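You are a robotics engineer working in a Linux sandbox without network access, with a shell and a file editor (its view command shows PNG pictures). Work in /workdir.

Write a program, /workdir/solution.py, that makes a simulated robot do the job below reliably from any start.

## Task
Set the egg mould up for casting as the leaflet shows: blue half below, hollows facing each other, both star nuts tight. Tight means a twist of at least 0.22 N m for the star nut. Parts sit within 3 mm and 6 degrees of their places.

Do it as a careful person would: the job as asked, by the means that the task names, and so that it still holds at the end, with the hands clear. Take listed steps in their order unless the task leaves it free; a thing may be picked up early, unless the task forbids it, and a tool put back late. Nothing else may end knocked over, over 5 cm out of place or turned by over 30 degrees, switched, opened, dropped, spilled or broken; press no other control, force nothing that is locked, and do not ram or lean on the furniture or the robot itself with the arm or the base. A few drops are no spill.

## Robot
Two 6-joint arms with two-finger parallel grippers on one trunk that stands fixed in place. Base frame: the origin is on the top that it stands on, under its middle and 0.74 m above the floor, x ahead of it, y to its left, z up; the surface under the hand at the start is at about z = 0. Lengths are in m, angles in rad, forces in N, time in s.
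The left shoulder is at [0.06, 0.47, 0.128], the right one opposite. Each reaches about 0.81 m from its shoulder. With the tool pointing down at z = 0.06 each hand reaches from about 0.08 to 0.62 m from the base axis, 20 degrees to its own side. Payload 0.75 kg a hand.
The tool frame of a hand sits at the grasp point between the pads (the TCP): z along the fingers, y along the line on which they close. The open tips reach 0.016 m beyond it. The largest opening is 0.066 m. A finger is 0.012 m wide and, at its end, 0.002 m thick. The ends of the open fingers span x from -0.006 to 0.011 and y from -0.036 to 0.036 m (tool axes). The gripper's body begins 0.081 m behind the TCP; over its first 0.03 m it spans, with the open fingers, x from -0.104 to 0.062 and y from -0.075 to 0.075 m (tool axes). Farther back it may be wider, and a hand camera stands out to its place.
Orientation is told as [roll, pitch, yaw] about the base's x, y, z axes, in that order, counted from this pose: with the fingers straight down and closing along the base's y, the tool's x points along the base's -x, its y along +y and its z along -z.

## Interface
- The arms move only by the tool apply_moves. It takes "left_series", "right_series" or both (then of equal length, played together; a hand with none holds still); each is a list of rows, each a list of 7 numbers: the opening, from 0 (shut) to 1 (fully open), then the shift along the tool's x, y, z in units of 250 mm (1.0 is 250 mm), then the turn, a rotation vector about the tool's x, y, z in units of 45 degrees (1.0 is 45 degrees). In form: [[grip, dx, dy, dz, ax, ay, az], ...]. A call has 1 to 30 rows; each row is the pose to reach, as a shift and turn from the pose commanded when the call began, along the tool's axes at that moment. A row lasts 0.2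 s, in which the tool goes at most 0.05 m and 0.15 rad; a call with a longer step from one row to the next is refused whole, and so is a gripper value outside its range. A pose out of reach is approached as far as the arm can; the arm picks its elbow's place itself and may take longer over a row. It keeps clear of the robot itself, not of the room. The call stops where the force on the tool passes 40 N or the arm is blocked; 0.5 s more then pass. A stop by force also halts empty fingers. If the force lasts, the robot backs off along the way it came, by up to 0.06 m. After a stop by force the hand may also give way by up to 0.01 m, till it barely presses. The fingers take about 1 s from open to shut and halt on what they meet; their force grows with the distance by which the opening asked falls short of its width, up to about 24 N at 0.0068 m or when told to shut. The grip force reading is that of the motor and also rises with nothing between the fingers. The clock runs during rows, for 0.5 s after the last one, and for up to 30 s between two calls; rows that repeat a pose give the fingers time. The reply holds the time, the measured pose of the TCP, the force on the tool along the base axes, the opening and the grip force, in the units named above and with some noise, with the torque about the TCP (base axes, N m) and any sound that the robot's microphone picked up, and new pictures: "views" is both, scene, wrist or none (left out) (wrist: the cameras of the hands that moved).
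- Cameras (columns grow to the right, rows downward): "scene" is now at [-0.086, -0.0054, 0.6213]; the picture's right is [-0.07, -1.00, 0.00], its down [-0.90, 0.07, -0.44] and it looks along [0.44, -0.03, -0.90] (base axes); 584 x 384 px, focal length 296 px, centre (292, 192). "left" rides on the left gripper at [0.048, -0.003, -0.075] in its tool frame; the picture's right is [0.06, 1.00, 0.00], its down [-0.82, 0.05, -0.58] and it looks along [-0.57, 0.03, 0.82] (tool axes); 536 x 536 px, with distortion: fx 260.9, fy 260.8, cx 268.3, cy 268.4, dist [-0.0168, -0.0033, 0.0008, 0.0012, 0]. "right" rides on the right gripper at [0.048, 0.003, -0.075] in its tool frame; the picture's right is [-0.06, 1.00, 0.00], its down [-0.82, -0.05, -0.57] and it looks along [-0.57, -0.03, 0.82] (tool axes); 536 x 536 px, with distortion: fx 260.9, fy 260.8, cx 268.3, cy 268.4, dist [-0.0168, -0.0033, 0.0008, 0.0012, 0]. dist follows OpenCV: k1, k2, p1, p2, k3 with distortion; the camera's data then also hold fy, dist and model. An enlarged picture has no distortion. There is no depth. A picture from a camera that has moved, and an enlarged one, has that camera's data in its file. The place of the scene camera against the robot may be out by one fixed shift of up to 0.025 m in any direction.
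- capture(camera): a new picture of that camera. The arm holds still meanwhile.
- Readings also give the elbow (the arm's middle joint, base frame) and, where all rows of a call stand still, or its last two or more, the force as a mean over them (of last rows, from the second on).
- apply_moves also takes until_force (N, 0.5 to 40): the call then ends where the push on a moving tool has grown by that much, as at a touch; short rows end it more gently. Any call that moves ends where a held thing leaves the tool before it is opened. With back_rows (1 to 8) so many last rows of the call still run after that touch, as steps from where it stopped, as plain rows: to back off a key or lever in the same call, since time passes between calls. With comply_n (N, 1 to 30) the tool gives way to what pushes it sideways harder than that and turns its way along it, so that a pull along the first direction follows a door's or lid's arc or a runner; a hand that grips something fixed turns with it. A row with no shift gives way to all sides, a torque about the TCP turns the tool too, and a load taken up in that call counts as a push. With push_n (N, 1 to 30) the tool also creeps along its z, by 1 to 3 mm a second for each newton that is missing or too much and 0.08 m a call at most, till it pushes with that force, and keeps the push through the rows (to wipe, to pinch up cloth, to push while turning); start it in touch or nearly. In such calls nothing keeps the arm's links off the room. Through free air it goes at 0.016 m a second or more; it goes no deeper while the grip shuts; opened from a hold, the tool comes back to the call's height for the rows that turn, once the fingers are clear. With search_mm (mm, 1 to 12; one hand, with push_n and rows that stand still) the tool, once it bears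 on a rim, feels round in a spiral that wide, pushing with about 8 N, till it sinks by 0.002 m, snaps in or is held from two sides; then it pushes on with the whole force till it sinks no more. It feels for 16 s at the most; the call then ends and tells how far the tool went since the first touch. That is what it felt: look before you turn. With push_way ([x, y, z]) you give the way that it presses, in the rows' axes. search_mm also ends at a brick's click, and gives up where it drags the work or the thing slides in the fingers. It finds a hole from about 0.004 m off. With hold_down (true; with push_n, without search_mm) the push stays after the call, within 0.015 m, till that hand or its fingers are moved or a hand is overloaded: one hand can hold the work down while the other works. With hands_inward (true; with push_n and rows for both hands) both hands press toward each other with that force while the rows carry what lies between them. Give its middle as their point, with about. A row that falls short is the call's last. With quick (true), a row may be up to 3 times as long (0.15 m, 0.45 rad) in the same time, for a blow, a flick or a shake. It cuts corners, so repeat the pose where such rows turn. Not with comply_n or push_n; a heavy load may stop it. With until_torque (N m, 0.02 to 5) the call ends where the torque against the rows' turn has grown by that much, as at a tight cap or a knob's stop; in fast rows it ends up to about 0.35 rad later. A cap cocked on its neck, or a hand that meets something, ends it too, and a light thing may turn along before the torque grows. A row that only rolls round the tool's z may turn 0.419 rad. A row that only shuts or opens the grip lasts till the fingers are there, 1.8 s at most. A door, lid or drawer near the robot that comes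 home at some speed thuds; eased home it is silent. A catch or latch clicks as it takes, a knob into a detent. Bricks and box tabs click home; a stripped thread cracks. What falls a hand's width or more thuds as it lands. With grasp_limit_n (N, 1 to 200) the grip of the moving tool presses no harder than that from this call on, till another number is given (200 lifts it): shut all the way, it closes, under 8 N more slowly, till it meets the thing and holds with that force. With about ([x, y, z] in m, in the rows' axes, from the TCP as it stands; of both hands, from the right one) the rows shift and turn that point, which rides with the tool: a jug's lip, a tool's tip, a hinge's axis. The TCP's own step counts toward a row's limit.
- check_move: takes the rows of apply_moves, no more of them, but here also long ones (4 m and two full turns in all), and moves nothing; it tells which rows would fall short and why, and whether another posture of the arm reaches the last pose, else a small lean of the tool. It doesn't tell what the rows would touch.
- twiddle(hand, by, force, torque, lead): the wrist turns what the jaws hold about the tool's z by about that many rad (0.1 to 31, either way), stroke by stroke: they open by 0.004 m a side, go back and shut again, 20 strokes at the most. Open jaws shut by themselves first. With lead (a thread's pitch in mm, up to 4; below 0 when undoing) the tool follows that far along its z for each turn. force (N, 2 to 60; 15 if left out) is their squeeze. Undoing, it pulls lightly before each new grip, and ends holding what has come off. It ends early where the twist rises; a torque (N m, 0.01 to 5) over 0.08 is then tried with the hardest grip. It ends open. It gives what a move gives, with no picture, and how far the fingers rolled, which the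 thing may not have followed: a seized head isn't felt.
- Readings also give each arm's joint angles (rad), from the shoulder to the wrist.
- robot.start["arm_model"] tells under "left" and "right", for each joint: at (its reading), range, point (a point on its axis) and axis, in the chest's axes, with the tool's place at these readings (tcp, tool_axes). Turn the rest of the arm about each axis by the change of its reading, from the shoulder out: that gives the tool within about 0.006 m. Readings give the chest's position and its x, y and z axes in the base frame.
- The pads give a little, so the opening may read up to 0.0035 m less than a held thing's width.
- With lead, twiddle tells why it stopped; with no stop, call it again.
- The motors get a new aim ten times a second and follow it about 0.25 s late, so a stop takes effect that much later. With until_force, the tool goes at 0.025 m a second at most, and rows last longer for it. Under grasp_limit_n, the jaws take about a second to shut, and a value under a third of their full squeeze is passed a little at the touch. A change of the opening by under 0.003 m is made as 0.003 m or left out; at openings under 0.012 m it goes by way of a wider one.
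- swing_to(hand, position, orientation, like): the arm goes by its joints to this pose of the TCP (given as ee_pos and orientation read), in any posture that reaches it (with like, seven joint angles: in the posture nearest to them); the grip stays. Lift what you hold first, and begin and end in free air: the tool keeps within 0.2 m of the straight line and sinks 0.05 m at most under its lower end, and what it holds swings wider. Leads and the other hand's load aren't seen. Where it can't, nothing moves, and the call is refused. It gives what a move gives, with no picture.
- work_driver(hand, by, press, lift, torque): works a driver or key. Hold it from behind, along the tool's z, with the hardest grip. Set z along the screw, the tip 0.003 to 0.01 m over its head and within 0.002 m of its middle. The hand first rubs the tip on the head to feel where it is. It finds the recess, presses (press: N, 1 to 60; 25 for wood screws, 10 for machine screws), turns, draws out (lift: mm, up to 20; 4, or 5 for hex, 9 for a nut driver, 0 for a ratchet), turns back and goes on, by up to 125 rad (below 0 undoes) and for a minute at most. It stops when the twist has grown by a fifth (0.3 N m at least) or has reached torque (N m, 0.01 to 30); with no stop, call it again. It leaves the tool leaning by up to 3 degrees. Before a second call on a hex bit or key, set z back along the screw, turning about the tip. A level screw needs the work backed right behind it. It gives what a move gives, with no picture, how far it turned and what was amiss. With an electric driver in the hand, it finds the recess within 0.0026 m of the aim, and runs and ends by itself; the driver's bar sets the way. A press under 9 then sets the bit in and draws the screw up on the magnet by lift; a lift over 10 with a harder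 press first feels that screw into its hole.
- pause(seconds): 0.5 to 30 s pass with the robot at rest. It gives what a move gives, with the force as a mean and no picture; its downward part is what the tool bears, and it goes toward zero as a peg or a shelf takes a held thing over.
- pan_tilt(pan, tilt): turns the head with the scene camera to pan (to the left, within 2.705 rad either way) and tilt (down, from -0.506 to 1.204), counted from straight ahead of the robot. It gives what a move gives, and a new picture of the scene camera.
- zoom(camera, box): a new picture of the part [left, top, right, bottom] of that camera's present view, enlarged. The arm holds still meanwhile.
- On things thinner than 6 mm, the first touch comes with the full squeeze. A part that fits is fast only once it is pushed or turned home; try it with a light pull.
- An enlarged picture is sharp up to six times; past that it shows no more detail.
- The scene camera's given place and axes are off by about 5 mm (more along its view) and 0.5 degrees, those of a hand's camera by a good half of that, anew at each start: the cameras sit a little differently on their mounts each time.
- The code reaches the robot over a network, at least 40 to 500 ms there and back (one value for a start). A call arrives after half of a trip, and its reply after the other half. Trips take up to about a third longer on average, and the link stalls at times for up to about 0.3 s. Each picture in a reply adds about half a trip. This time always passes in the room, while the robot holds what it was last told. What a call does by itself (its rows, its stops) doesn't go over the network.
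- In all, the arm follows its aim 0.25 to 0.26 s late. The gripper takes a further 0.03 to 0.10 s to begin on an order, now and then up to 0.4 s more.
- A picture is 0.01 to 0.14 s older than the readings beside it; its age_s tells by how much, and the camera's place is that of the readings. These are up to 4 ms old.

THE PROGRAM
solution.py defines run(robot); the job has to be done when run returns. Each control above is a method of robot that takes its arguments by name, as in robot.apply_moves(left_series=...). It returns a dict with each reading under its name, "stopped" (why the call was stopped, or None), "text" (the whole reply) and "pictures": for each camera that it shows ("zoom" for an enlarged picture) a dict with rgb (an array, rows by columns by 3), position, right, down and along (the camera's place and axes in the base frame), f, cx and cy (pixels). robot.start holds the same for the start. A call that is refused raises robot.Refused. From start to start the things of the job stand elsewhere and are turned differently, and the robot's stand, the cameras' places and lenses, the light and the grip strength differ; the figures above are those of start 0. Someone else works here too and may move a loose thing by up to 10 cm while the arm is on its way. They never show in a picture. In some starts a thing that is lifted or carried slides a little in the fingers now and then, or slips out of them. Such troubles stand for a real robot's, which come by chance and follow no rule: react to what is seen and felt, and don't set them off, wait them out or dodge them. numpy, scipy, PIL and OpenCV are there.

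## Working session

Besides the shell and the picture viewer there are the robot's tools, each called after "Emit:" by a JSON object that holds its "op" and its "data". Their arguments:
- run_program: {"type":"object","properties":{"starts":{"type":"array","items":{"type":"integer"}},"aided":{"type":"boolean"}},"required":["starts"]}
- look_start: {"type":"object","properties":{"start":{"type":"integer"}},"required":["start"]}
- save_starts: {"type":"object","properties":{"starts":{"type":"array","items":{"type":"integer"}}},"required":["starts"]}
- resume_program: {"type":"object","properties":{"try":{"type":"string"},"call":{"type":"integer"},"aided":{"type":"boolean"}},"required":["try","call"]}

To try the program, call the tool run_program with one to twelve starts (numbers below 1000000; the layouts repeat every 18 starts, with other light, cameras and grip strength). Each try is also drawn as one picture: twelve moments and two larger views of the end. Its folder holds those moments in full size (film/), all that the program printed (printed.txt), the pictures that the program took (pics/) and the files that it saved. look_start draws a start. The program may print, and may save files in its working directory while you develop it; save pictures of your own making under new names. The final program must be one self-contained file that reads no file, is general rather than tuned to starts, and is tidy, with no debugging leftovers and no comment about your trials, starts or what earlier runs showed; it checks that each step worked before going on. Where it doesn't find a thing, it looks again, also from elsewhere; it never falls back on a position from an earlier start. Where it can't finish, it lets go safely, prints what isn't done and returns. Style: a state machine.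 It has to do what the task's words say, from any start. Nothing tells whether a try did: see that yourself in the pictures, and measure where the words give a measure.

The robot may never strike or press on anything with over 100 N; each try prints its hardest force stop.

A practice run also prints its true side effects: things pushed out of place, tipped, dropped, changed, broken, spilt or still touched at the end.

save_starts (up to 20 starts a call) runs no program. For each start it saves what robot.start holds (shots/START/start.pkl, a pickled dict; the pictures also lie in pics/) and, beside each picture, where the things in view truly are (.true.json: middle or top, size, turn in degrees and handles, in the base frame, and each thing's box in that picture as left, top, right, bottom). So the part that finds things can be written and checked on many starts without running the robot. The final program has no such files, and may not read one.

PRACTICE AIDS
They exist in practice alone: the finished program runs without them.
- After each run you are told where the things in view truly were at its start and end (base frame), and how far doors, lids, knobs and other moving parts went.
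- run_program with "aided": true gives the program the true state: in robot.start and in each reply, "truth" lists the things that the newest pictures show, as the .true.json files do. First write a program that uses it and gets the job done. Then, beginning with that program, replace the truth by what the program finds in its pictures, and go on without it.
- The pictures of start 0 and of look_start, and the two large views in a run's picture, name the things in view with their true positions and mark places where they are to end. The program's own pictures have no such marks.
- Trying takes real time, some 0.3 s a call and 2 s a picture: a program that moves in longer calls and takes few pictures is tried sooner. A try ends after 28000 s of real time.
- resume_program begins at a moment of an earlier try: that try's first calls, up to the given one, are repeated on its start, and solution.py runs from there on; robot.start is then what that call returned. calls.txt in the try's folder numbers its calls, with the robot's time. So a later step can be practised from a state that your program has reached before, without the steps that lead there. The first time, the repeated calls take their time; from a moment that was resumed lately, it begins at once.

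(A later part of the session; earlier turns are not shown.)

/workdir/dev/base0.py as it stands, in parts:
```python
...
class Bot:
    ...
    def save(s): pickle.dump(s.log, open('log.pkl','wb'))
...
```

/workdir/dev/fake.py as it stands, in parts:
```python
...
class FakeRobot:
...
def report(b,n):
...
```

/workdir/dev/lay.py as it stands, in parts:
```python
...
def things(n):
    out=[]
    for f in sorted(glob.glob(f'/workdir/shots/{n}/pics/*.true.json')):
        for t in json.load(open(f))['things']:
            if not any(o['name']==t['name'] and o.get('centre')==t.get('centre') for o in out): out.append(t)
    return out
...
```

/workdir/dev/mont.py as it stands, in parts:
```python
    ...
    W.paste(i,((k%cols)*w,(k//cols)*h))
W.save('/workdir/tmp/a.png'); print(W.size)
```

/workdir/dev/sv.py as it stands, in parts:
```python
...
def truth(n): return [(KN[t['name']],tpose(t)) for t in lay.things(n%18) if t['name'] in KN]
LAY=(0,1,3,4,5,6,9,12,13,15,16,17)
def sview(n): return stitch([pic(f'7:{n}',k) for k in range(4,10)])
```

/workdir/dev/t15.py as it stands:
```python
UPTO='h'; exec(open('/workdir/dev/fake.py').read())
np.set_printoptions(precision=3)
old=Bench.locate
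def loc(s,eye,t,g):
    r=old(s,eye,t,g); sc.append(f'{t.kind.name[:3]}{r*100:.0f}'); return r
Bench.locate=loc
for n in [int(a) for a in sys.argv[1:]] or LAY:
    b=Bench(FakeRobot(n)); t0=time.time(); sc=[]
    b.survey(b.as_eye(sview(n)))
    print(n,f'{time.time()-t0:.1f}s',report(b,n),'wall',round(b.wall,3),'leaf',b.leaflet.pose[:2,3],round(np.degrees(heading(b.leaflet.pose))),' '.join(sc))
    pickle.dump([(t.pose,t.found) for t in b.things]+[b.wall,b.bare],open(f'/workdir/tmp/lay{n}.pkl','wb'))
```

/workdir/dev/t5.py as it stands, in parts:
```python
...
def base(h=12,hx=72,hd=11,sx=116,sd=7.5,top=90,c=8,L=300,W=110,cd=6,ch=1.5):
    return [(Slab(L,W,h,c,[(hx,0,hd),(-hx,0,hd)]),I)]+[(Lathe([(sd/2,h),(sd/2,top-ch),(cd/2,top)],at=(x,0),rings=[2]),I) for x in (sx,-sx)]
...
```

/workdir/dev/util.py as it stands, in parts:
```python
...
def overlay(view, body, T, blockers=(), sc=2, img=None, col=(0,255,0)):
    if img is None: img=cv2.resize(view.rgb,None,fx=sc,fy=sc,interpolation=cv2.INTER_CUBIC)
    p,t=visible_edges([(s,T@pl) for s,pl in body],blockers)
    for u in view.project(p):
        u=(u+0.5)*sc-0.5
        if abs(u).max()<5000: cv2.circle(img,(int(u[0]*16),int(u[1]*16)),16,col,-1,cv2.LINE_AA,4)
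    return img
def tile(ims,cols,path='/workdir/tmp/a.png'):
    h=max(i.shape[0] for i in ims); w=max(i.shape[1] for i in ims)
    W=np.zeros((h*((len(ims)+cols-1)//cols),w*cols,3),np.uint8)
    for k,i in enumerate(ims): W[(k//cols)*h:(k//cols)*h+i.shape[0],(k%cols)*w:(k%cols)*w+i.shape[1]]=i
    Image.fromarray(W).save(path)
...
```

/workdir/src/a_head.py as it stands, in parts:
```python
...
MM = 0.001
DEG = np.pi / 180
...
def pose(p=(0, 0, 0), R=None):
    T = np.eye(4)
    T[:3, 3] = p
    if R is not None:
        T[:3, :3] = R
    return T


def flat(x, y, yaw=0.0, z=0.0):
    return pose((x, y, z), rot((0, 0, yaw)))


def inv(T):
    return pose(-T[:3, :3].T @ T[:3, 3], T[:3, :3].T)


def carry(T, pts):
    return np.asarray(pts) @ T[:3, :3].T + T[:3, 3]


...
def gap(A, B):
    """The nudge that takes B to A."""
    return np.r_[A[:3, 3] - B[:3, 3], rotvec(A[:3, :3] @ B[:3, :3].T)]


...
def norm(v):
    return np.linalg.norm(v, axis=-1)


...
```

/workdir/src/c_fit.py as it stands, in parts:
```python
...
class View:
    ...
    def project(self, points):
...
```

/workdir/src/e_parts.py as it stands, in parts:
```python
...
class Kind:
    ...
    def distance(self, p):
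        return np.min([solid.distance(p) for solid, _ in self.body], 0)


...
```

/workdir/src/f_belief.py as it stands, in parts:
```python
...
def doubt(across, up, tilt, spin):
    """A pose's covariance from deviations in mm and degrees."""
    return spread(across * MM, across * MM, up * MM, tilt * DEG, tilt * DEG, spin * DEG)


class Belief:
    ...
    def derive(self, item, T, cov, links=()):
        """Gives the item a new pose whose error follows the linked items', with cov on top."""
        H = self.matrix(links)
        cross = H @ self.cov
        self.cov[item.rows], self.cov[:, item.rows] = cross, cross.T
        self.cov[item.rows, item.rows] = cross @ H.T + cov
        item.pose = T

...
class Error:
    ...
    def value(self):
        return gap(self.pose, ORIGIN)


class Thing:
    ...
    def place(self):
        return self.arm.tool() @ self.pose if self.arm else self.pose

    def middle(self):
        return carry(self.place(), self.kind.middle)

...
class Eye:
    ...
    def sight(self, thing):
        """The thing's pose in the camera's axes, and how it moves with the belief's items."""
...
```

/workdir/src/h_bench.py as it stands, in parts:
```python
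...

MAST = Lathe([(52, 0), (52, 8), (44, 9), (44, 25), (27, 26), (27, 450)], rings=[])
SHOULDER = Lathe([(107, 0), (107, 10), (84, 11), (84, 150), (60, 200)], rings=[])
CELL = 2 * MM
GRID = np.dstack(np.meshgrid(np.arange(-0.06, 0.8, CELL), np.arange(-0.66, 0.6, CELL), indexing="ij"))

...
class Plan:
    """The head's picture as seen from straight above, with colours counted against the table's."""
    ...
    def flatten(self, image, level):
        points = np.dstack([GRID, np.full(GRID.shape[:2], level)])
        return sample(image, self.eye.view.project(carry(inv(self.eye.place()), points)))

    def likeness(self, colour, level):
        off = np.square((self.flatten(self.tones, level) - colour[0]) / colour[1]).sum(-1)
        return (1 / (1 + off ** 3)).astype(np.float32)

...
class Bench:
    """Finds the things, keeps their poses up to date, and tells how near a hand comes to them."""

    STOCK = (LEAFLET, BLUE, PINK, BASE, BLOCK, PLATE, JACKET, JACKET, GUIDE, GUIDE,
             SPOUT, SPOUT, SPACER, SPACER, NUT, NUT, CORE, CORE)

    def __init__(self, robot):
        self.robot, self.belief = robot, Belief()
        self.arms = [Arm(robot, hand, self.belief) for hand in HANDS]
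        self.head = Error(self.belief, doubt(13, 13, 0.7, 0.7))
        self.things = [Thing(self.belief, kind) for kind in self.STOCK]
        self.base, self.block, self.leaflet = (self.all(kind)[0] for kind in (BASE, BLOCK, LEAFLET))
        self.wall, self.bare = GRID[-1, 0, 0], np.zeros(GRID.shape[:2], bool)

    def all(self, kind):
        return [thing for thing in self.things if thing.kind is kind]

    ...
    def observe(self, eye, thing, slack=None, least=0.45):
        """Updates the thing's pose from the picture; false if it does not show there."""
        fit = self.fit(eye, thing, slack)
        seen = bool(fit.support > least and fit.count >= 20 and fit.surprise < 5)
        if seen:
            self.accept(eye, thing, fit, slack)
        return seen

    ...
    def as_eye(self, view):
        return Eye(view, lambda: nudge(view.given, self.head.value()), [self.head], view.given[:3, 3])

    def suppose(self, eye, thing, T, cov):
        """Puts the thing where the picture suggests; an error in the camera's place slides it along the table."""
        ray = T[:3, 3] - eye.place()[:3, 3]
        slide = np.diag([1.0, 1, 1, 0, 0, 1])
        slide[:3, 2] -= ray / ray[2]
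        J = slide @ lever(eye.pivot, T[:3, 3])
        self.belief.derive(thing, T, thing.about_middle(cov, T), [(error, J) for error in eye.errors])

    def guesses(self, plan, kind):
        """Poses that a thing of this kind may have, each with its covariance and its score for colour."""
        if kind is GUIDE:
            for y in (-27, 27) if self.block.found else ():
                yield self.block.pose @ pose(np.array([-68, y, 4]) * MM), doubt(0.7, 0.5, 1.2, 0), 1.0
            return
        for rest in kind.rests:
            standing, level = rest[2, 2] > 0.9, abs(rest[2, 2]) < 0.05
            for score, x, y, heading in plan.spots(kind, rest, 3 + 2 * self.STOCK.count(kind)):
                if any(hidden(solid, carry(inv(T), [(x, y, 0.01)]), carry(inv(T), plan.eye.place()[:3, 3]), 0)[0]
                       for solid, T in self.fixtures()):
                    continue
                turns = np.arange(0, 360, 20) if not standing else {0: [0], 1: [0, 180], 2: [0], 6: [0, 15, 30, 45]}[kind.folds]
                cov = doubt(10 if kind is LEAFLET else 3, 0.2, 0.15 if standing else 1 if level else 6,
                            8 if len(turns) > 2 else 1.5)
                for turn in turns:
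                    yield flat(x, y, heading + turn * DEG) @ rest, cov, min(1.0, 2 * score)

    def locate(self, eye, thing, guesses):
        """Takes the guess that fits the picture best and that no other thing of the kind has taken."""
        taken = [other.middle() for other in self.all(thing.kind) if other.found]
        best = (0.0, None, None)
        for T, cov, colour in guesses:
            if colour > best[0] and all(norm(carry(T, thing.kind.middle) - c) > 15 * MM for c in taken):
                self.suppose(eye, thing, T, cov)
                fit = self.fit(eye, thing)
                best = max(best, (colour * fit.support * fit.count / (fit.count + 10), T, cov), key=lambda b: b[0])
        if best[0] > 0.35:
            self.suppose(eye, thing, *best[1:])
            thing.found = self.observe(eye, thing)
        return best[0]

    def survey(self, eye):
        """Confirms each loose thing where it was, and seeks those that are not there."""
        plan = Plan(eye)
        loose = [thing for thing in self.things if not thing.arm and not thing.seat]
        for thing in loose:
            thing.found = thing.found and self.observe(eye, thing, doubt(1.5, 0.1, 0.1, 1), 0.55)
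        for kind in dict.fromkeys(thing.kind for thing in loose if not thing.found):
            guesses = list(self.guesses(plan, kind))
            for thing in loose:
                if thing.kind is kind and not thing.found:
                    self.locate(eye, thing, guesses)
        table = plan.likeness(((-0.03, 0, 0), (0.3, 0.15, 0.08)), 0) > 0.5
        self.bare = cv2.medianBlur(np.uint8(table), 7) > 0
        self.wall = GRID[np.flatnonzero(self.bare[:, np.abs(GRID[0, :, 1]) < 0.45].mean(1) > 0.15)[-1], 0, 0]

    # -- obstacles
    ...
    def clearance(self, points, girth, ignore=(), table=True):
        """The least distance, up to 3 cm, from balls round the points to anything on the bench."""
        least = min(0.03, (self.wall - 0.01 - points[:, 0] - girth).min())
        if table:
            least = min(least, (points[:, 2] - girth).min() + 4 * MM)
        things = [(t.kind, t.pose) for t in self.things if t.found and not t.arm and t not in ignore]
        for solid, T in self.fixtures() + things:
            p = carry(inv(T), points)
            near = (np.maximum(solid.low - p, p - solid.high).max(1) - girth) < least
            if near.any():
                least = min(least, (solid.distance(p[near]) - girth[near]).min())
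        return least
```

View /workdir/start0/pics/000_scene.png

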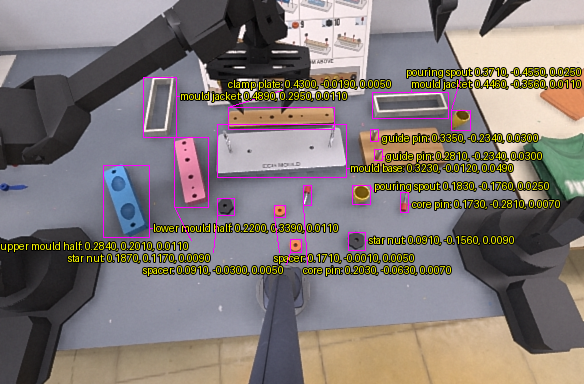

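```bash
cd /workdir && cat > dev/t16.py <<'E'
UPTO='h'; exec(open('/workdir/dev/fake.py').read())
np.set_printoptions(precision=2)
oo=Bench.observe
def ob(s,eye,t,slack=None,least=0.45):
    f=s.fit(eye,t,slack); d=gap(f.pose,f.guess); R=eye.place()[:3,:3]
    r=oo(s,eye,t,slack,least)
    print(f'  {t.kind.name:10s} sup {f.support:.2f} n {f.count} sur {f.surprise:.1f}',R@d[:3]*1e3,np.degrees(R@d[3:]),'head',s.head.value()[:3]*1e3,np.degrees(s.head.value()[3:]), np.sqrt(np.diag(s.belief.cov[s.head.rows,s.head.rows]))[:3]*1e3)
    return r
Bench.observe=ob
for n in [int(a) for a in sys.argv[1:]] or LAY:
    b=Bench(FakeRobot(n)); t0=time.time(); sc=[]
    eye=b.as_eye(sview(n)); b.survey(eye)
    print(n,report(b,n))
    img=None
    for t in b.things:
        if t.found: img=overlay(eye.view,t.kind.body,eye.sight(t)[0],sc=1,img=img)
    Image.fromarray(img).save('/workdir/tmp/a.png'); print(img.shape)
E
python3 dev/t16.py 1
```

```text
  leaflet    sup 0.99 n 72 sur 2.0 [ -1.81 -22.72   6.4 ] [-0.27  0.11 -1.06] head [ 0.    0.   -6.61] [ 0.18 -0.02 -0.  ] [13.  13.   6.2]
  blue half  sup 0.92 n 163 sur 5.5 [-5.26 18.93  3.15] [-0.05  0.3  -0.5 ] head [ 0.    0.   -6.61] [ 0.18 -0.02 -0.  ] [13.  13.   6.2]
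  pink half  sup 0.97 n 228 sur 5.4 [ 2.   18.3   2.53] [-0.18  0.36  0.86] head [ 0.    0.   -6.61] [ 0.18 -0.02 -0.  ] [13.  13.   6.2]
  base       sup 0.83 n 359 sur 2.2 [-1.37 -0.13  3.69] [-0.21  0.25  0.1 ] head [ -0.    -0.   -14.37] [ 0.38 -0.68  0.  ] [13.   13.    1.47]
  pin block  sup 0.93 n 278 sur 1.0 [-0.45 -1.1   0.1 ] [-0.05 -0.28  0.77] head [ -0.     0.   -13.59] [ 0.45 -0.6   0.  ] [13.   13.    1.31]
  clamp plate sup 0.83 n 289 sur 1.1 [-0.71 -0.63  0.46] [ 0.01 -0.25 -0.31] head [ -0.     0.   -13.46] [ 0.44 -0.57  0.  ] [13.   13.    1.25]
  jacket     sup 0.81 n 269 sur 1.4 [-1.93  0.2   0.96] [ 0.21 -0.24  0.35] head [ -0.     0.   -13.51] [ 0.34 -0.56  0.  ] [13.   13.    1.11]
  jacket     sup 0.79 n 269 sur 1.6 [-0.14 -0.47  0.65] [-0.18 -0.33 -1.2 ] head [  0.    -0.   -12.89] [ 0.4  -0.49  0.  ] [13.   13.    1.06]
  guide pin  sup 0.82 n 47 sur 0.5 [ 0.02  0.31 -0.18] [ 0.49 -0.27  0.  ] head [  0.    -0.   -12.81] [ 0.4  -0.48  0.  ] [13.   13.    1.05]
  guide pin  sup 0.81 n 47 sur 0.1 [ 0.01 -0.04 -0.1 ] [-0.04 -0.07  0.  ] head [  0.    -0.   -12.77] [ 0.4  -0.48  0.  ] [13.   13.    1.05]
  spout      sup 0.86 n 157 sur 0.5 [ 1.13 -1.3   0.08] [-0.   -0.04  0.  ] head [  0.    -0.   -12.78] [ 0.4  -0.48  0.  ] [13. 13.  1.]
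  spout      sup 0.86 n 157 sur 5.0 [-0.77 18.59 -0.1 ] [-0.05 -0.06 -0.  ] head [  0.    -0.   -12.78] [ 0.4  -0.48  0.  ] [13. 13.  1.]
  spacer     sup 0.92 n 95 sur 0.3 [ 0.55  0.38 -0.14] [-0.01  0.01 -0.  ] head [  0.    -0.   -12.76] [ 0.4  -0.48  0.  ] [13. 13.  1.]
  star nut   sup 0.91 n 88 sur 0.7 [ 0.23 -1.21  0.4 ] [-0.06 -0.07 -0.9 ] head [  0.    -0.   -12.88] [ 0.42 -0.49  0.  ] [13.   13.    0.98]
  star nut   sup 0.83 n 95 sur 2.0 [ 1.33 -1.21  0.63] [ 0.01  0.11 18.34] head [  0.    -0.   -13.33] [ 0.41 -0.53  0.  ] [13.   13.    0.94]
  core pin   sup 0.73 n 108 sur 2.5 [ 1.96 12.98 -0.32] [ -0.07  -0.21 -16.29] head [  0.    -0.   -13.32] [ 0.41 -0.53  0.  ] [13.   13.    0.94]
  core pin   sup 0.59 n 86 sur 3.5 [ 7.54 13.8  -0.14] [-0.23 -0.16 23.08] head [  0.    -0.   -13.12] [ 0.41 -0.51  0.  ] [13.   13.    0.94]
1 scale 0.9994 rms 0.5 MISSING blue half; MISSING pink half; MISSING spout; MISSING spacer; core pin off 29.2mm 178 0;
(711, 1515, 3)
```

```bash
cd /workdir && python3 - <<'E'
s=open('src/h_bench.py').read()
old=s[s.index("        best = (0.0, None, None)\n"):s.index("    def survey(self, eye):")]
new='''        best = (0.0, None, None)
        for T, cov, colour in guesses:
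            if colour > best[0] and all(norm(carry(T, thing.kind.middle) - c) > 15 * MM for c in taken):
                self.suppose(eye, thing, T, cov)
                fit = self.fit(eye, thing)
                score = colour * fit.support * fit.count / (fit.count + 10) * (1 - 0.02 * fit.surprise ** 2)
                best = max(best, (score, T, cov), key=lambda b: b[0])
        if best[0] > 0.35:
            self.suppose(eye, thing, *best[1:])
            thing.found = self.observe(eye, thing)
        return best[0]

'''
s=s.replace(old,new)
open('src/h_bench.py','w').write(s)
E
(timeout 550 python3 dev/t15.py 0 1 3 4 5 6 > tmp/o1.txt 2>&1 &  timeout 550 python3 dev/t15.py 9 12 13 15 16 17 > tmp/o2.txt 2>&1; wait); cat tmp/o1.txt tmp/o2.txt
```

```text
0 23.6s scale 0.9964 rms 1.3 MISSING spacer; MISSING spacer; jacket off 6.9mm 0 1; core pin off 19.3mm 129 0; wall 0.8 leaf [ 0.517 -0.035] -88 lea82 blu88 pin80 bas62 pin52 cla79 jac76 jac66 gui69 gui69 spo76 spo61 spa0 spa0 sta75 sta72 cor69 cor44
1 24.5s scale 1.0069 rms 1.4 MISSING spout; MISSING spacer; jacket off 2.7mm 0 -0; core pin off 28.2mm 180 0; wall 0.8 leaf [ 0.53  -0.016] -91 lea83 blu83 pin92 bas45 pin55 cla68 jac64 jac62 gui67 gui65 spo72 spo19 spa78 spa0 sta82 sta70 cor63 cor49
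3 33.0s scale 0.9989 rms 0.5 wall 0.8 leaf [0.516 0.025] -86 lea65 blu91 pin91 bas78 pin85 cla89 jac80 jac78 gui68 gui64 spo82 spo74 spa82 spa80 sta80 sta76 cor67 cor61
4 36.1s scale 0.9581 rms 2.2 MISSING spacer; blue half off 16.5mm 0 2; pink half off 10.4mm 0 1; base off 3.9mm 0 1; clamp plate off 1.4mm 0 2; jacket off 13.4mm 0 2; jacket off 31.8mm 0 2; spout off 9.5mm 0 0; star nut off 2.7mm 0 0; wall 0.8 leaf [ 0.559 -0.035] -88 lea81 blu62 pin80 bas50 pin51 cla51 jac75 jac57 gui59 gui55 spo56 spo55 spa73 spa0 sta62 sta53 cor69 cor66
5 32.8s scale 1.0033 rms 1.1 MISSING spout; MISSING star nut; core pin off 30.3mm 178 0; wall 0.8 leaf [ 0.527 -0.04 ] -90 lea82 blu87 pin90 bas75 pin83 cla86 jac72 jac70 gui69 gui67 spo60 spo27 spa81 spa82 sta82 sta28 cor58 cor42
6 33.6s scale 0.9952 rms 1.0 MISSING star nut; MISSING star nut; core pin off 9.3mm 45 0; wall 0.8 leaf [0.491 0.057] -88 lea83 blu77 pin89 bas57 pin80 cla83 jac72 jac65 gui71 gui71 spo77 spo76 spa85 spa81 sta29 sta29 cor68 cor65
9 28.8s scale 1.0035 rms 0.5 MISSING spacer; core pin off 29.6mm 179 0; wall 0.8 leaf [ 0.465 -0.009] -85 lea85 blu87 pin90 bas75 pin77 cla89 jac81 jac79 gui70 gui66 spo80 spo66 spa78 spa0 sta81 sta75 cor66 cor48
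12 37.0s scale 1.0038 rms 0.6 MISSING spacer; MISSING star nut; wall 0.8 leaf [ 0.548 -0.129] -88 lea82 blu88 pin92 bas77 pin86 cla89 jac84 jac77 gui70 gui70 spo71 spo62 spa83 spa0 sta79 sta32 cor66 cor60
13 30.9s scale 1.0032 rms 1.1 MISSING base; MISSING spacer; MISSING star nut; core pin off 11.7mm 59 0; wall 0.8 leaf [ 0.478 -0.001] -87 lea81 blu72 pin91 bas0 pin82 cla88 jac77 jac77 gui72 gui70 spo75 spo73 spa82 spa0 sta81 sta34 cor68 cor56
15 43.8s scale 1.0074 rms 1.2 MISSING spacer; blue half off 3.2mm 0 0; jacket off 3.3mm 0 1; core pin off 3.1mm 1 0; wall 0.8 leaf [ 0.536 -0.108] -92 lea76 blu89 pin90 bas48 pin62 cla79 jac68 jac65 gui65 gui65 spo80 spo56 spa81 spa0 sta77 sta69 cor66 cor64
16 48.3s scale 1.0036 rms 0.6 MISSING spacer; wall 0.8 leaf [ 0.527 -0.116] -91 lea79 blu86 pin92 bas80 pin84 cla91 jac74 jac74 gui69 gui63 spo80 spo80 spa82 spa0 sta80 sta71 cor70 cor66
17 22.6s scale 0.9937 rms 1.0 MISSING star nut; blue half off 2.7mm 0 1; jacket off 20.3mm 0 -1; wall 0.8 leaf [ 0.551 -0.017] -93 lea80 blu80 pin86 bas59 pin67 cla80 jac67 jac63 gui71 gui70 spo74 spo65 spa81 spa80 sta78 sta0 cor69 cor65
```

```bash
cd /workdir && cat > dev/t17.py <<'E'
UPTO='h'; exec(open('/workdir/dev/fake.py').read())
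np.set_printoptions(precision=2)
# colour statistics of each kind at the true places
rows={}
for n in LAY:
    b=Bench(FakeRobot(n)); v=sview(n); eye=b.as_eye(v)
    tr=truth(n)
    # align camera by fitting true base
    T=[T for k,T in tr if k is BASE][0]
    b.belief.derive(b.base,T,doubt(.01,.01,.01,.01)); b.base.found=True
    b.head.pose=pose((0,0,-.016)); ok=b.observe(eye,b.base)
    for k,T in tr:
        if k in (BLUE,PINK,JACKET):
            t=b.all(k)[0]; b.belief.derive(t,T,doubt(.01,.01,.01,.01)); b.observe(eye,t)
    print(n,ok,b.head.value()[:3]*1e3,np.degrees(b.head.value()[3:]))
    pickle.dump(b.head.pose,open(f'tmp/head{n}.pkl','wb'))
E
python3 dev/t17.py
cat > dev/t18.py <<'E'
UPTO='h'; exec(open('/workdir/dev/fake.py').read())
n=int(sys.argv[1]); v=sview(n); Image.fromarray(v.rgb).save('/workdir/tmp/a.png')
E
python3 dev/t18.py 13
```

```text
0 True [  3.61  -3.36 -13.46] [-0.13 -0.42  0.14]
1 True [ -2.85   3.17 -13.3 ] [ 0.37 -0.54  0.13]
3 True [  0.25   0.34 -35.7 ] [ 0.    0.13 -0.41]
4 True [ -3.22   2.73 -17.86] [-0.37 -0.15 -0.2 ]Traceback (most recent call last):
  File "/workdir/dev/t17.py", line 9, in <module>
    T=[T for k,T in tr if k is BASE][0]
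      ~~~~~~~~~~~~~~~~~~~~~~~~~~~~~~^^^
IndexError: list index out of range
```

View /workdir/tmp/a.png

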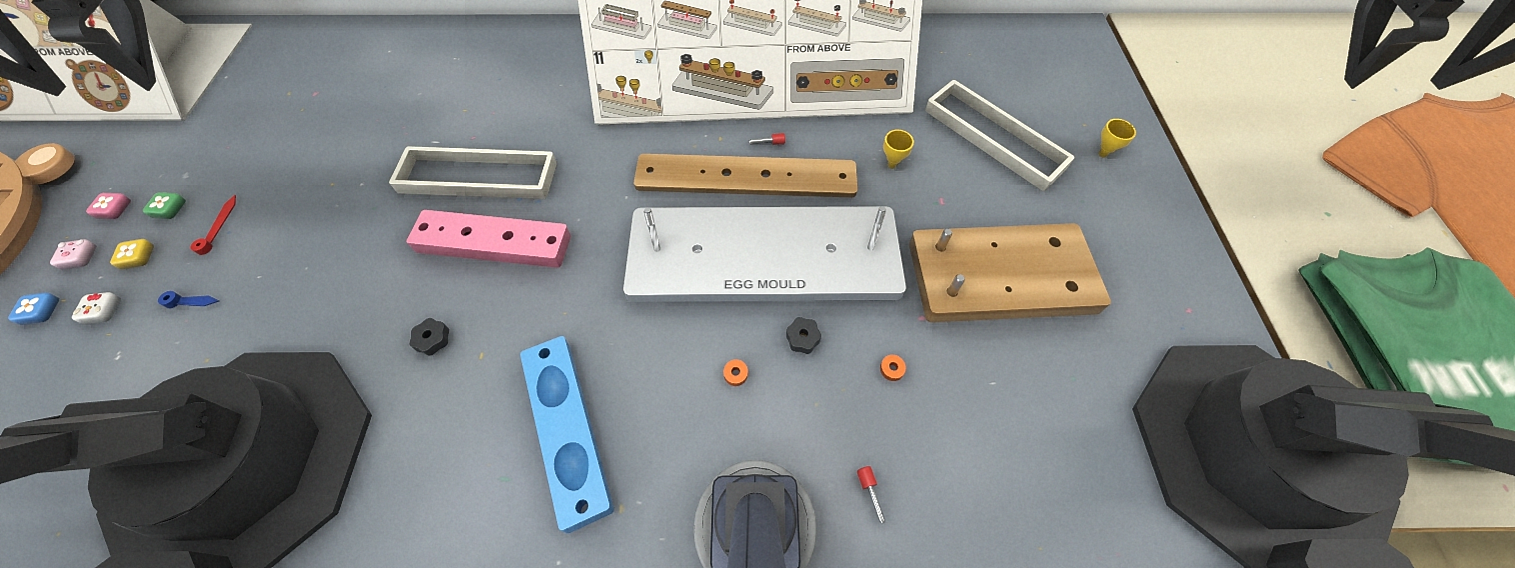

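```bash
cd /workdir && cat > dev/t17.py <<'E'
UPTO='h'; exec(open('/workdir/dev/fake.py').read())
np.set_printoptions(precision=2)
rows={}
for n in LAY:
    b=Bench(FakeRobot(n)); v=sview(n); eye=b.as_eye(v)
    tr=truth(n)
    b.head.pose=pose((0,0,-.018))
    for kk in (BASE,BLOCK,BLUE,PINK,JACKET,PLATE):
      for k,T in tr:
        if k is kk:
            t=b.all(k)[0]; b.belief.derive(t,T,doubt(.01,.01,.01,.01)); b.observe(eye,t)
    print(n,b.head.value()[:3]*1e3,np.degrees(b.head.value()[3:]),len(tr))
    pickle.dump(b.head.pose,open(f'tmp/head{n}.pkl','wb'))
    P=Plan(eye)
    for k,T in tr:
        if k.colour is None: continue
        rest=pose((0,0,T[2,3]),T[:3,:3])
        face=carry(T,[k.face.low,k.face.high]); st=T[2,2]>0.9
        level=face[1,2]-.0005 if st else face[:,2].mean()
        tones=P.flatten(P.tones,level)
        ins=k.face.distance(carry(inv(T),np.dstack([GRID,np.full(GRID.shape[:2],level)]).reshape(-1,3))).reshape(GRID.shape[:2])<-0.0003
        if ins.sum(): rows.setdefault(k.name,[]).append([*np.median(tones[ins],0),P.likeness(k.colour,level)[ins].mean()])
for k,r in rows.items():
    r=np.array(r); print(f'{k:12s}',len(r),'med',np.median(r,0),'min',r.min(0),'max',r.max(0))
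E
python3 dev/t17.py
```

```text
0 [  3.88  -3.49 -13.21] [-0.13 -0.4   0.15] 16
1 [ -2.91   3.14 -13.44] [ 0.37 -0.55  0.13] 16
3 [  0.05   0.45 -35.94] [-0.    0.11 -0.4 ] 16
4 [ -3.54   2.76 -18.  ] [-0.36 -0.16 -0.22] 16
5 [  1.1   -1.5  -21.53] [ 0.23 -0.48  0.16] 16
6 [ -1.27   7.6  -20.49] [ 0.25 -0.54  0.12] 15
9 [-6.75  2.25 -8.9 ] [-0.27 -0.65 -0.1 ] 16
12 [ -9.43  -0.58 -10.08] [ 0.15  0.42 -0.25] 15
13 [ -0.84   2.7  -20.88] [-0.33 -0.4  -0.52] 16
15 [ -1.55  -1.75 -17.54] [ 0.27  0.66 -0.55] 16
16 [  6.44   3.36 -17.25] [-0.35  0.14  0.13] 16
17 [  1.98  -0.8  -21.01] [ 0.1  -0.06  0.25] 16
blue half    12 med [ 0.2  -0.62  0.1   0.83] min [ 0.13 -0.7   0.09  0.8 ] max [ 0.23 -0.54  0.14  0.86]
pink half    12 med [ 0.3   0.35 -0.29  0.99] min [ 0.26  0.18 -0.3   0.67] max [ 0.33  0.39 -0.21  1.  ]
clamp plate  12 med [-0.04  0.68  0.08  0.96] min [-0.05  0.64  0.07  0.95] max [-0.02  0.7   0.08  0.97]
jacket       24 med [0.42 0.13 0.02 0.93] min [0.35 0.01 0.01 0.72] max [0.46 0.17 0.03 0.97]
spacer       24 med [-0.02  1.12  0.01  0.86] min [-0.12  0.89 -0.02  0.58] max [0.04 1.28 0.07 0.92]
core pin     24 med [-0.37  1.01 -0.45  0.83] min [-0.6   0.77 -0.49  0.59] max [-0.22  1.18 -0.38  0.92]
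spout        24 med [0.01 0.91 0.29 0.1 ] min [-0.14  0.68  0.25  0.03] max [0.14 1.14 0.42 0.4 ]
star nut     24 med [-0.59  0.03 -0.    0.96] min [-0.9   0.01 -0.01  0.78] max [-0.46  0.06  0.01  1.  ]
base         6 med [0.37 0.06 0.   0.96] min [ 0.34  0.06 -0.    0.94] max [0.41 0.07 0.01 0.96]
pin block    4 med [-0.01  0.64  0.07  0.95] min [-0.02  0.62  0.07  0.94] max [0.01 0.67 0.07 0.96]
```

```bash
cd /workdir && python3 - <<'E'
s=open('src/h_bench.py').read()
s=s.replace("(27, 26), (27, 450)]","(27, 26), (27, 110)]")
s=s.replace("STOCK = (LEAFLET, BLUE, PINK, BASE, BLOCK, PLATE,","STOCK = (BLUE, PINK, BASE, LEAFLET, BLOCK, PLATE,")
s=s.replace("doubt(13, 13, 0.7, 0.7))","doubt(13, 20, 0.7, 0.7))")
s=s.replace("self.wall, self.bare = GRID[-1, 0, 0], np.zeros(GRID.shape[:2], bool)","self.bare = np.zeros(GRID.shape[:2], bool)")
s=s.replace("        self.wall = GRID[np.flatnonzero(self.bare[:, np.abs(GRID[0, :, 1]) < 0.45].mean(1) > 0.15)[-1], 0, 0]\n","")
s=s.replace("least = min(0.03, (self.wall - 0.01 - points[:, 0] - girth).min())","least = 0.03")
s=s.replace("np.arange(-0.06, 0.8, CELL)","np.arange(-0.06, 0.68, CELL)")
s=s.replace('''        taken = [other.middle() for other in self.all(thing.kind) if other.found]
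''','''        face = (thing.kind.face.low + thing.kind.face.high) / 2
        taken = [carry(other.place(), face) for other in self.all(thing.kind) if other.found]
''').replace("all(norm(carry(T, thing.kind.middle) - c) > 15 * MM for c in taken)","all(norm(carry(T, face) - c) > 12 * MM for c in taken)")
open('src/h_bench.py','w').write(s)
s=open('dev/t15.py').read()
s=s.replace("'wall',round(b.wall,3),","").replace("[b.wall,b.bare]","[b.bare]")
open('dev/t15.py','w').write(s)
E
(timeout 550 python3 dev/t15.py 0 1 3 4 5 6 > tmp/o1.txt 2>&1 &  timeout 550 python3 dev/t15.py 9 12 13 15 16 17 > tmp/o2.txt 2>&1; wait); cat tmp/o1.txt tmp/o2.txt
```

```text
0 30.6s scale 1.0043 rms 0.4 leaf [ 0.492 -0.034] -89 blu90 pin82 bas82 lea65 pin74 cla87 jac74 jac73 gui69 gui68 spo75 spo68 spa82 spa79 sta75 sta74 cor69 cor68
1 33.3s scale 1.0034 rms 0.7 leaf [ 0.533 -0.017] -90 blu86 pin93 bas81 lea73 pin82 cla80 jac75 jac74 gui67 gui65 spo80 spo56 spa83 spa81 sta82 sta72 cor64 cor59
3 30.0s scale 1.0039 rms 0.6 leaf [0.497 0.021] -87 blu85 pin91 bas83 lea63 pin78 cla87 jac77 jac74 gui68 gui63 spo82 spo71 spa82 spa80 sta81 sta76 cor66 cor60
4 31.1s scale 1.0053 rms 1.0 spout off 2.7mm 0 0; leaf [ 0.533 -0.011] -90 blu85 pin91 bas80 lea76 pin81 cla89 jac76 jac68 gui68 gui64 spo79 spo77 spa83 spa80 sta76 sta75 cor67 cor62
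5 27.8s scale 1.0032 rms 1.0 leaf [ 0.528 -0.041] -90 blu88 pin89 bas80 lea74 pin83 cla86 jac72 jac71 gui69 gui67 spo64 spo60 spa82 spa82 sta83 sta82 cor64 cor58
6 29.7s scale 1.0024 rms 0.6 core pin off 10.6mm 47 0; leaf [0.47  0.049] -87 blu89 pin91 bas86 lea76 pin87 cla91 jac81 jac75 gui72 gui71 spo77 spo75 spa85 spa81 sta77 sta71 cor68 cor64
9 26.6s scale 1.0032 rms 0.5 core pin off 9.0mm 64 0; leaf [ 0.465 -0.009] -85 blu87 pin92 bas80 lea74 pin79 cla89 jac81 jac80 gui71 gui65 spo81 spo66 spa82 spa78 sta81 sta75 cor65 cor42
12 43.3s scale 1.0016 rms 0.4 MISSING clamp plate; leaf [ 0.687 -0.128] 92 blu87 pin92 bas82 lea62 pin91 cla0 jac85 jac77 gui70 gui70 spo67 spo35 spa83 spa83 sta80 sta76 cor65 cor60
13 30.4s scale 1.0035 rms 0.8 leaf [ 0.48  -0.001] -87 blu72 pin91 bas83 lea75 pin84 cla88 jac77 jac77 gui72 gui70 spo77 spo73 spa84 spa81 sta81 sta76 cor67 cor54
15 44.5s scale 1.0012 rms 0.4 leaf [ 0.556 -0.108] -91 blu89 pin93 bas82 lea80 pin90 cla91 jac77 jac76 gui65 gui65 spo82 spo70 spa82 spa81 sta78 sta71 cor67 cor65
16 42.4s scale 1.0032 rms 0.5 leaf [ 0.528 -0.115] -91 blu86 pin92 bas83 lea75 pin84 cla91 jac74 jac74 gui69 gui63 spo79 spo79 spa85 spa82 sta81 sta71 cor71 cor66
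17 21.2s scale 1.0035 rms 0.8 leaf [ 0.526 -0.019] -93 blu86 pin91 bas83 lea77 pin85 cla88 jac72 jac70 gui72 gui71 spo75 spo62 spa81 spa80 sta75 sta76 cor66 cor63
```

```bash
cd /workdir && python3 - <<'E'
s=open('src/h_bench.py').read()
s=s.replace('''                for turn in turns:
                    yield flat(x, y, heading + turn * DEG) @ rest, cov, min(1.0, 2 * score)
''','''                for T in (flat(x, y, heading + turn * DEG) @ rest for turn in turns):
                    if kind is not LEAFLET or T[0, 1] > 0.7:
                        yield T, cov, min(1.0, 2 * score)
''')
open('src/h_bench.py','w').write(s)
E
cat > dev/t19.py <<'E'
UPTO='h'; exec(open('/workdir/dev/fake.py').read())
ims=[]
for n,kinds in ((0,[LEAFLET]),(3,[LEAFLET]),(15,[LEAFLET]),(12,[LEAFLET]),(6,[CORE]),(9,[CORE])):
    b=Bench(FakeRobot(n)); eye=b.as_eye(sview(n)); b.head.pose=pickle.load(open(f'tmp/head{n}.pkl','rb'))
    b.belief.cov[b.head.rows,b.head.rows]=doubt(1,1,.1,.1)
    P=Plan(eye)
    for k in kinds:
        g=list(b.guesses(P,k))
        if k is LEAFLET: print(n,[(round(T[0,3],3),round(T[1,3],3),round(c,2)) for T,_,c in g])
        for t in b.all(k):
            print(n,b.locate(eye,t,g),t.pose[:3,3])
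            T=eye.sight(t)[0]; u=eye.view.project(carry(T,k.middle))
            if k is LEAFLET:
                img=overlay(eye.view,k.body,T,sc=1); ims.append(cv2.getRectSubPix(img,(440,200),(float(u[0]),float(max(u[1]-40,100)))))
            else:
                img=overlay(eye.view,k.body,T,sc=3); ims.append(cv2.getRectSubPix(img,(440,260),(float(u[0]*3),float(u[1]*3))))
tile(ims,3)
E
python3 dev/t19.py
```

```text
0 [(np.float64(0.508), np.float64(-0.038), 1.0), (np.float64(0.508), np.float64(-0.058), 1.0), (np.float64(0.508), np.float64(-0.018), 1.0), (np.float64(0.51), np.float64(-0.082), 1.0), (np.float64(0.51), np.float64(-0.102), 1.0)]
0 0.6976547532294421 [ 0.4964 -0.0367  0.0001]
3 [(np.float64(0.664), np.float64(-0.014), 1.0), (np.float64(0.668), np.float64(-0.034), np.float32(0.99)), (np.float64(0.512), np.float64(0.018), np.float32(0.98)), (np.float64(0.668), np.float64(-0.122), np.float32(0.96)), (np.float64(0.666), np.float64(-0.064), np.float32(0.96))]
3 0.7227757328422345 [0.5009 0.0174 0.0001]
15 [(np.float64(0.546), np.float64(-0.118), 1.0), (np.float64(0.546), np.float64(-0.138), 1.0), (np.float64(0.546), np.float64(-0.158), 1.0), (np.float64(0.548), np.float64(-0.098), 1.0), (np.float64(0.544), np.float64(-0.178), np.float32(0.98))]
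15 0.7830366117119073 [ 0.5533 -0.1236 -0.    ]
12 [(np.float64(0.666), np.float64(-0.178), 1.0), (np.float64(0.666), np.float64(-0.216), 1.0), (np.float64(0.666), np.float64(-0.146), 1.0), (np.float64(0.666), np.float64(-0.122), 1.0), (np.float64(0.55), np.float64(-0.136), 1.0)]
12 0.7631882524363448 [ 0.5381 -0.1317  0.0001]
6 0.6769891879700161 [ 0.4123 -0.2282  0.0295]
6 0.6362237994123393 [ 0.4001 -0.1757  0.0071]
9 0.6616759434053102 [ 0.1114 -0.0802  0.0071]
9 0.5634873361324876 [ 0.2162 -0.3507  0.0069]
```

View /workdir/tmp/a.png

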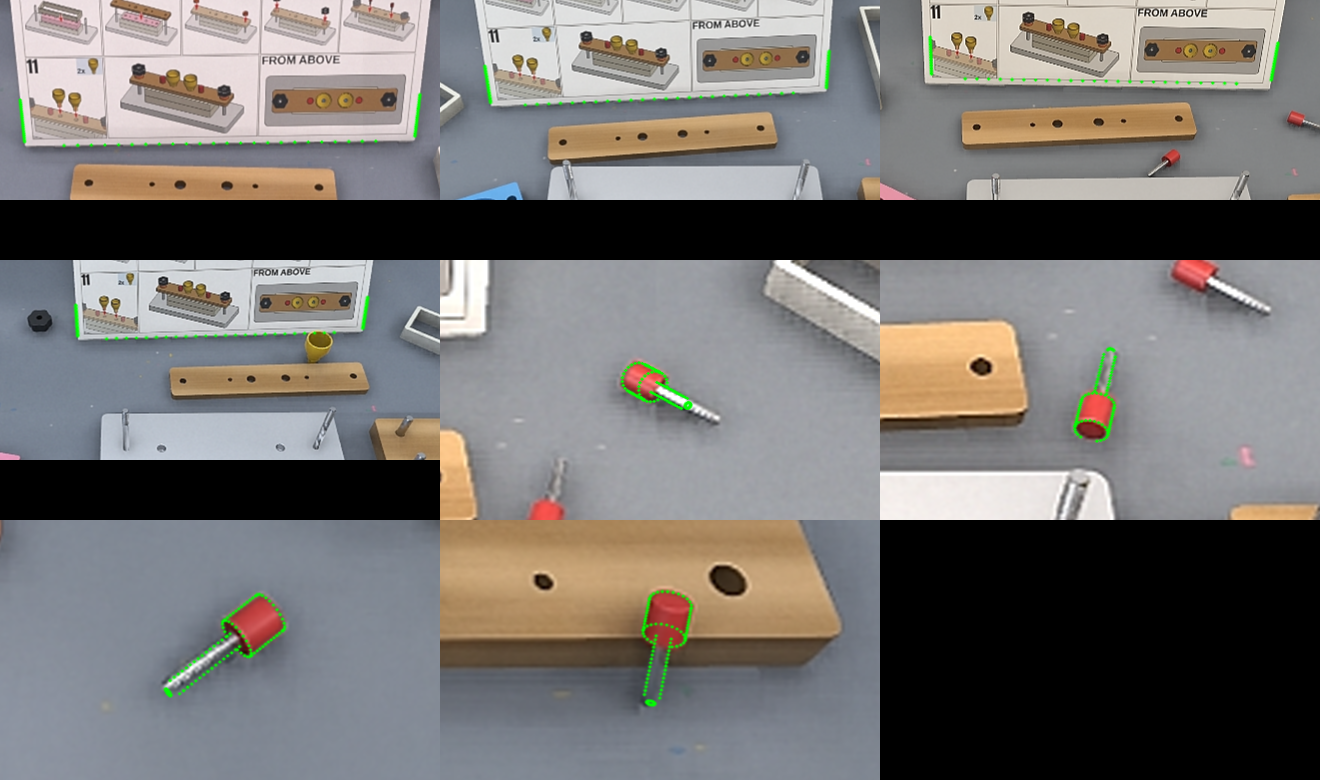

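```bash
cd /workdir && python3 - <<'E'
import sys; sys.path.insert(0,'dev'); import lay
for n in range(18):
    print(n,[(t['centre'],t['yaw'],t['tilt'],t.get('size')) for t in lay.things(n) if t['name']=='core pin'])
print([t for t in lay.things(9) if t['name'] in('core pin','pin block')])
E
ls runs/007_start9 runs/007_start9/pics | head -30; grep -i "core" runs/007_start9/*.txt | head
```

```text
0 [([0.203, -0.063, 0.007], 72.0, 90, [0.014, 0.014, 0.046]), ([0.173, -0.281, 0.007], -112.0, 90, [0.014, 0.014, 0.046])]
1 [([0.125, -0.076, 0.007], 168.0, 90, [0.014, 0.014, 0.046]), ([0.336, -0.42, 0.007], 55.0, 90, [0.014, 0.014, 0.046])]
2 [([0.131, -0.331, 0.007], -71.0, 90, [0.014, 0.014, 0.046]), ([0.213, -0.205, 0.007], -48.0, 90, [0.014, 0.014, 0.046])]
3 [([0.258, -0.442, 0.007], -134.0, 90, [0.014, 0.014, 0.046]), ([0.042, -0.278, 0.007], -57.0, 90, [0.014, 0.014, 0.046])]
4 [([0.31, -0.185, 0.007], 86.0, 90, [0.014, 0.014, 0.046]), ([0.219, -0.222, 0.007], 11.0, 90, [0.014, 0.014, 0.046])]
5 [([0.14, -0.058, 0.007], -21.0, 90, [0.014, 0.014, 0.046]), ([0.223, -0.415, 0.007], -56.0, 90, [0.014, 0.014, 0.046])]
6 [([0.435, -0.232, 0.007], 142.0, 90, [0.014, 0.014, 0.046]), ([0.378, -0.169, 0.007], -111.0, 90, [0.014, 0.014, 0.046])]
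7 [([0.232, -0.269, 0.007], 177.0, 90, [0.014, 0.014, 0.046]), ([0.125, -0.314, 0.007], -78.0, 90, [0.014, 0.014, 0.046])]
8 [([0.499, -0.073, 0.007], 94.0, 90, [0.014, 0.014, 0.046]), ([0.299, -0.442, 0.007], 95.0, 90, [0.014, 0.014, 0.046])]
9 [([0.229, -0.352, 0.021], 86.0, 28, [0.014, 0.014, 0.046]), ([0.126, -0.098, 0.007], 34.0, 90, [0.014, 0.014, 0.046])]
10 [([0.133, -0.248, 0.007], 172.0, 90, [0.014, 0.014, 0.046]), ([0.099, -0.158, 0.007], 150.0, 90, [0.014, 0.014, 0.046])]
11 [([0.226, -0.405, 0.007], 90.0, 90, [0.014, 0.014, 0.046]), ([0.16, -0.174, 0.007], 51.0, 90, [0.014, 0.014, 0.046])]
12 [([0.071, -0.344, 0.007], -99.0, 90, [0.014, 0.014, 0.046]), ([0.211, -0.317, 0.007], -39.0, 90, [0.014, 0.014, 0.046])]
13 [([0.028, -0.105, 0.007], 106.0, 90, [0.014, 0.014, 0.046]), ([0.439, -0.018, 0.007], 7.0, 90, [0.014, 0.014, 0.046])]
14 [([0.142, -0.274, 0.007], 110.0, 90, [0.014, 0.014, 0.046]), ([0.484, -0.021, 0.007], -163.0, 90, [0.014, 0.014, 0.046])]
15 [([0.465, -0.358, 0.007], 150.0, 90, [0.014, 0.014, 0.046]), ([0.405, -0.179, 0.007], 41.0, 90, [0.014, 0.014, 0.046])]
16 [([0.114, -0.357, 0.007], 70.0, 90, [0.014, 0.014, 0.046]), ([0.384, -0.48, 0.007], 26.0, 90, [0.014, 0.014, 0.046])]
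17 [([0.45, -0.101, 0.007], 65.0, 90, [0.014, 0.014, 0.046]), ([0.415, -0.196, 0.007], 23.0, 90, [0.014, 0.014, 0.046])]
[{'name': 'core pin', 'centre': [0.229, -0.352, 0.021], 'size': [0.014, 0.014, 0.046], 'yaw': 86.0, 'tilt': 28, 'foot_top_z': [-0.003, 0.045]}, {'name': 'core pin', 'centre': [0.126, -0.098, 0.007], 'size': [0.014, 0.014, 0.046], 'yaw': 34.0, 'tilt': 90, 'foot_top_z': [0.0, 0.014]}]
runs/007_start9:
calls.txt
film
film.png
pics
printed.txt
solution.py

runs/007_start9/pics:
000_left.json
000_left.png
000_right.json
000_right.png
000_scene.json
000_scene.png
001_left.json
001_left.png
001_right.json
001_right.png
003_scene.json
003_scene.png
004_zoom.json
004_zoom.png
005_zoom.json
005_zoom.png
006_zoom.json
006_zoom.png
007_zoom.json
007_zoom.png
008_zoom.json
```

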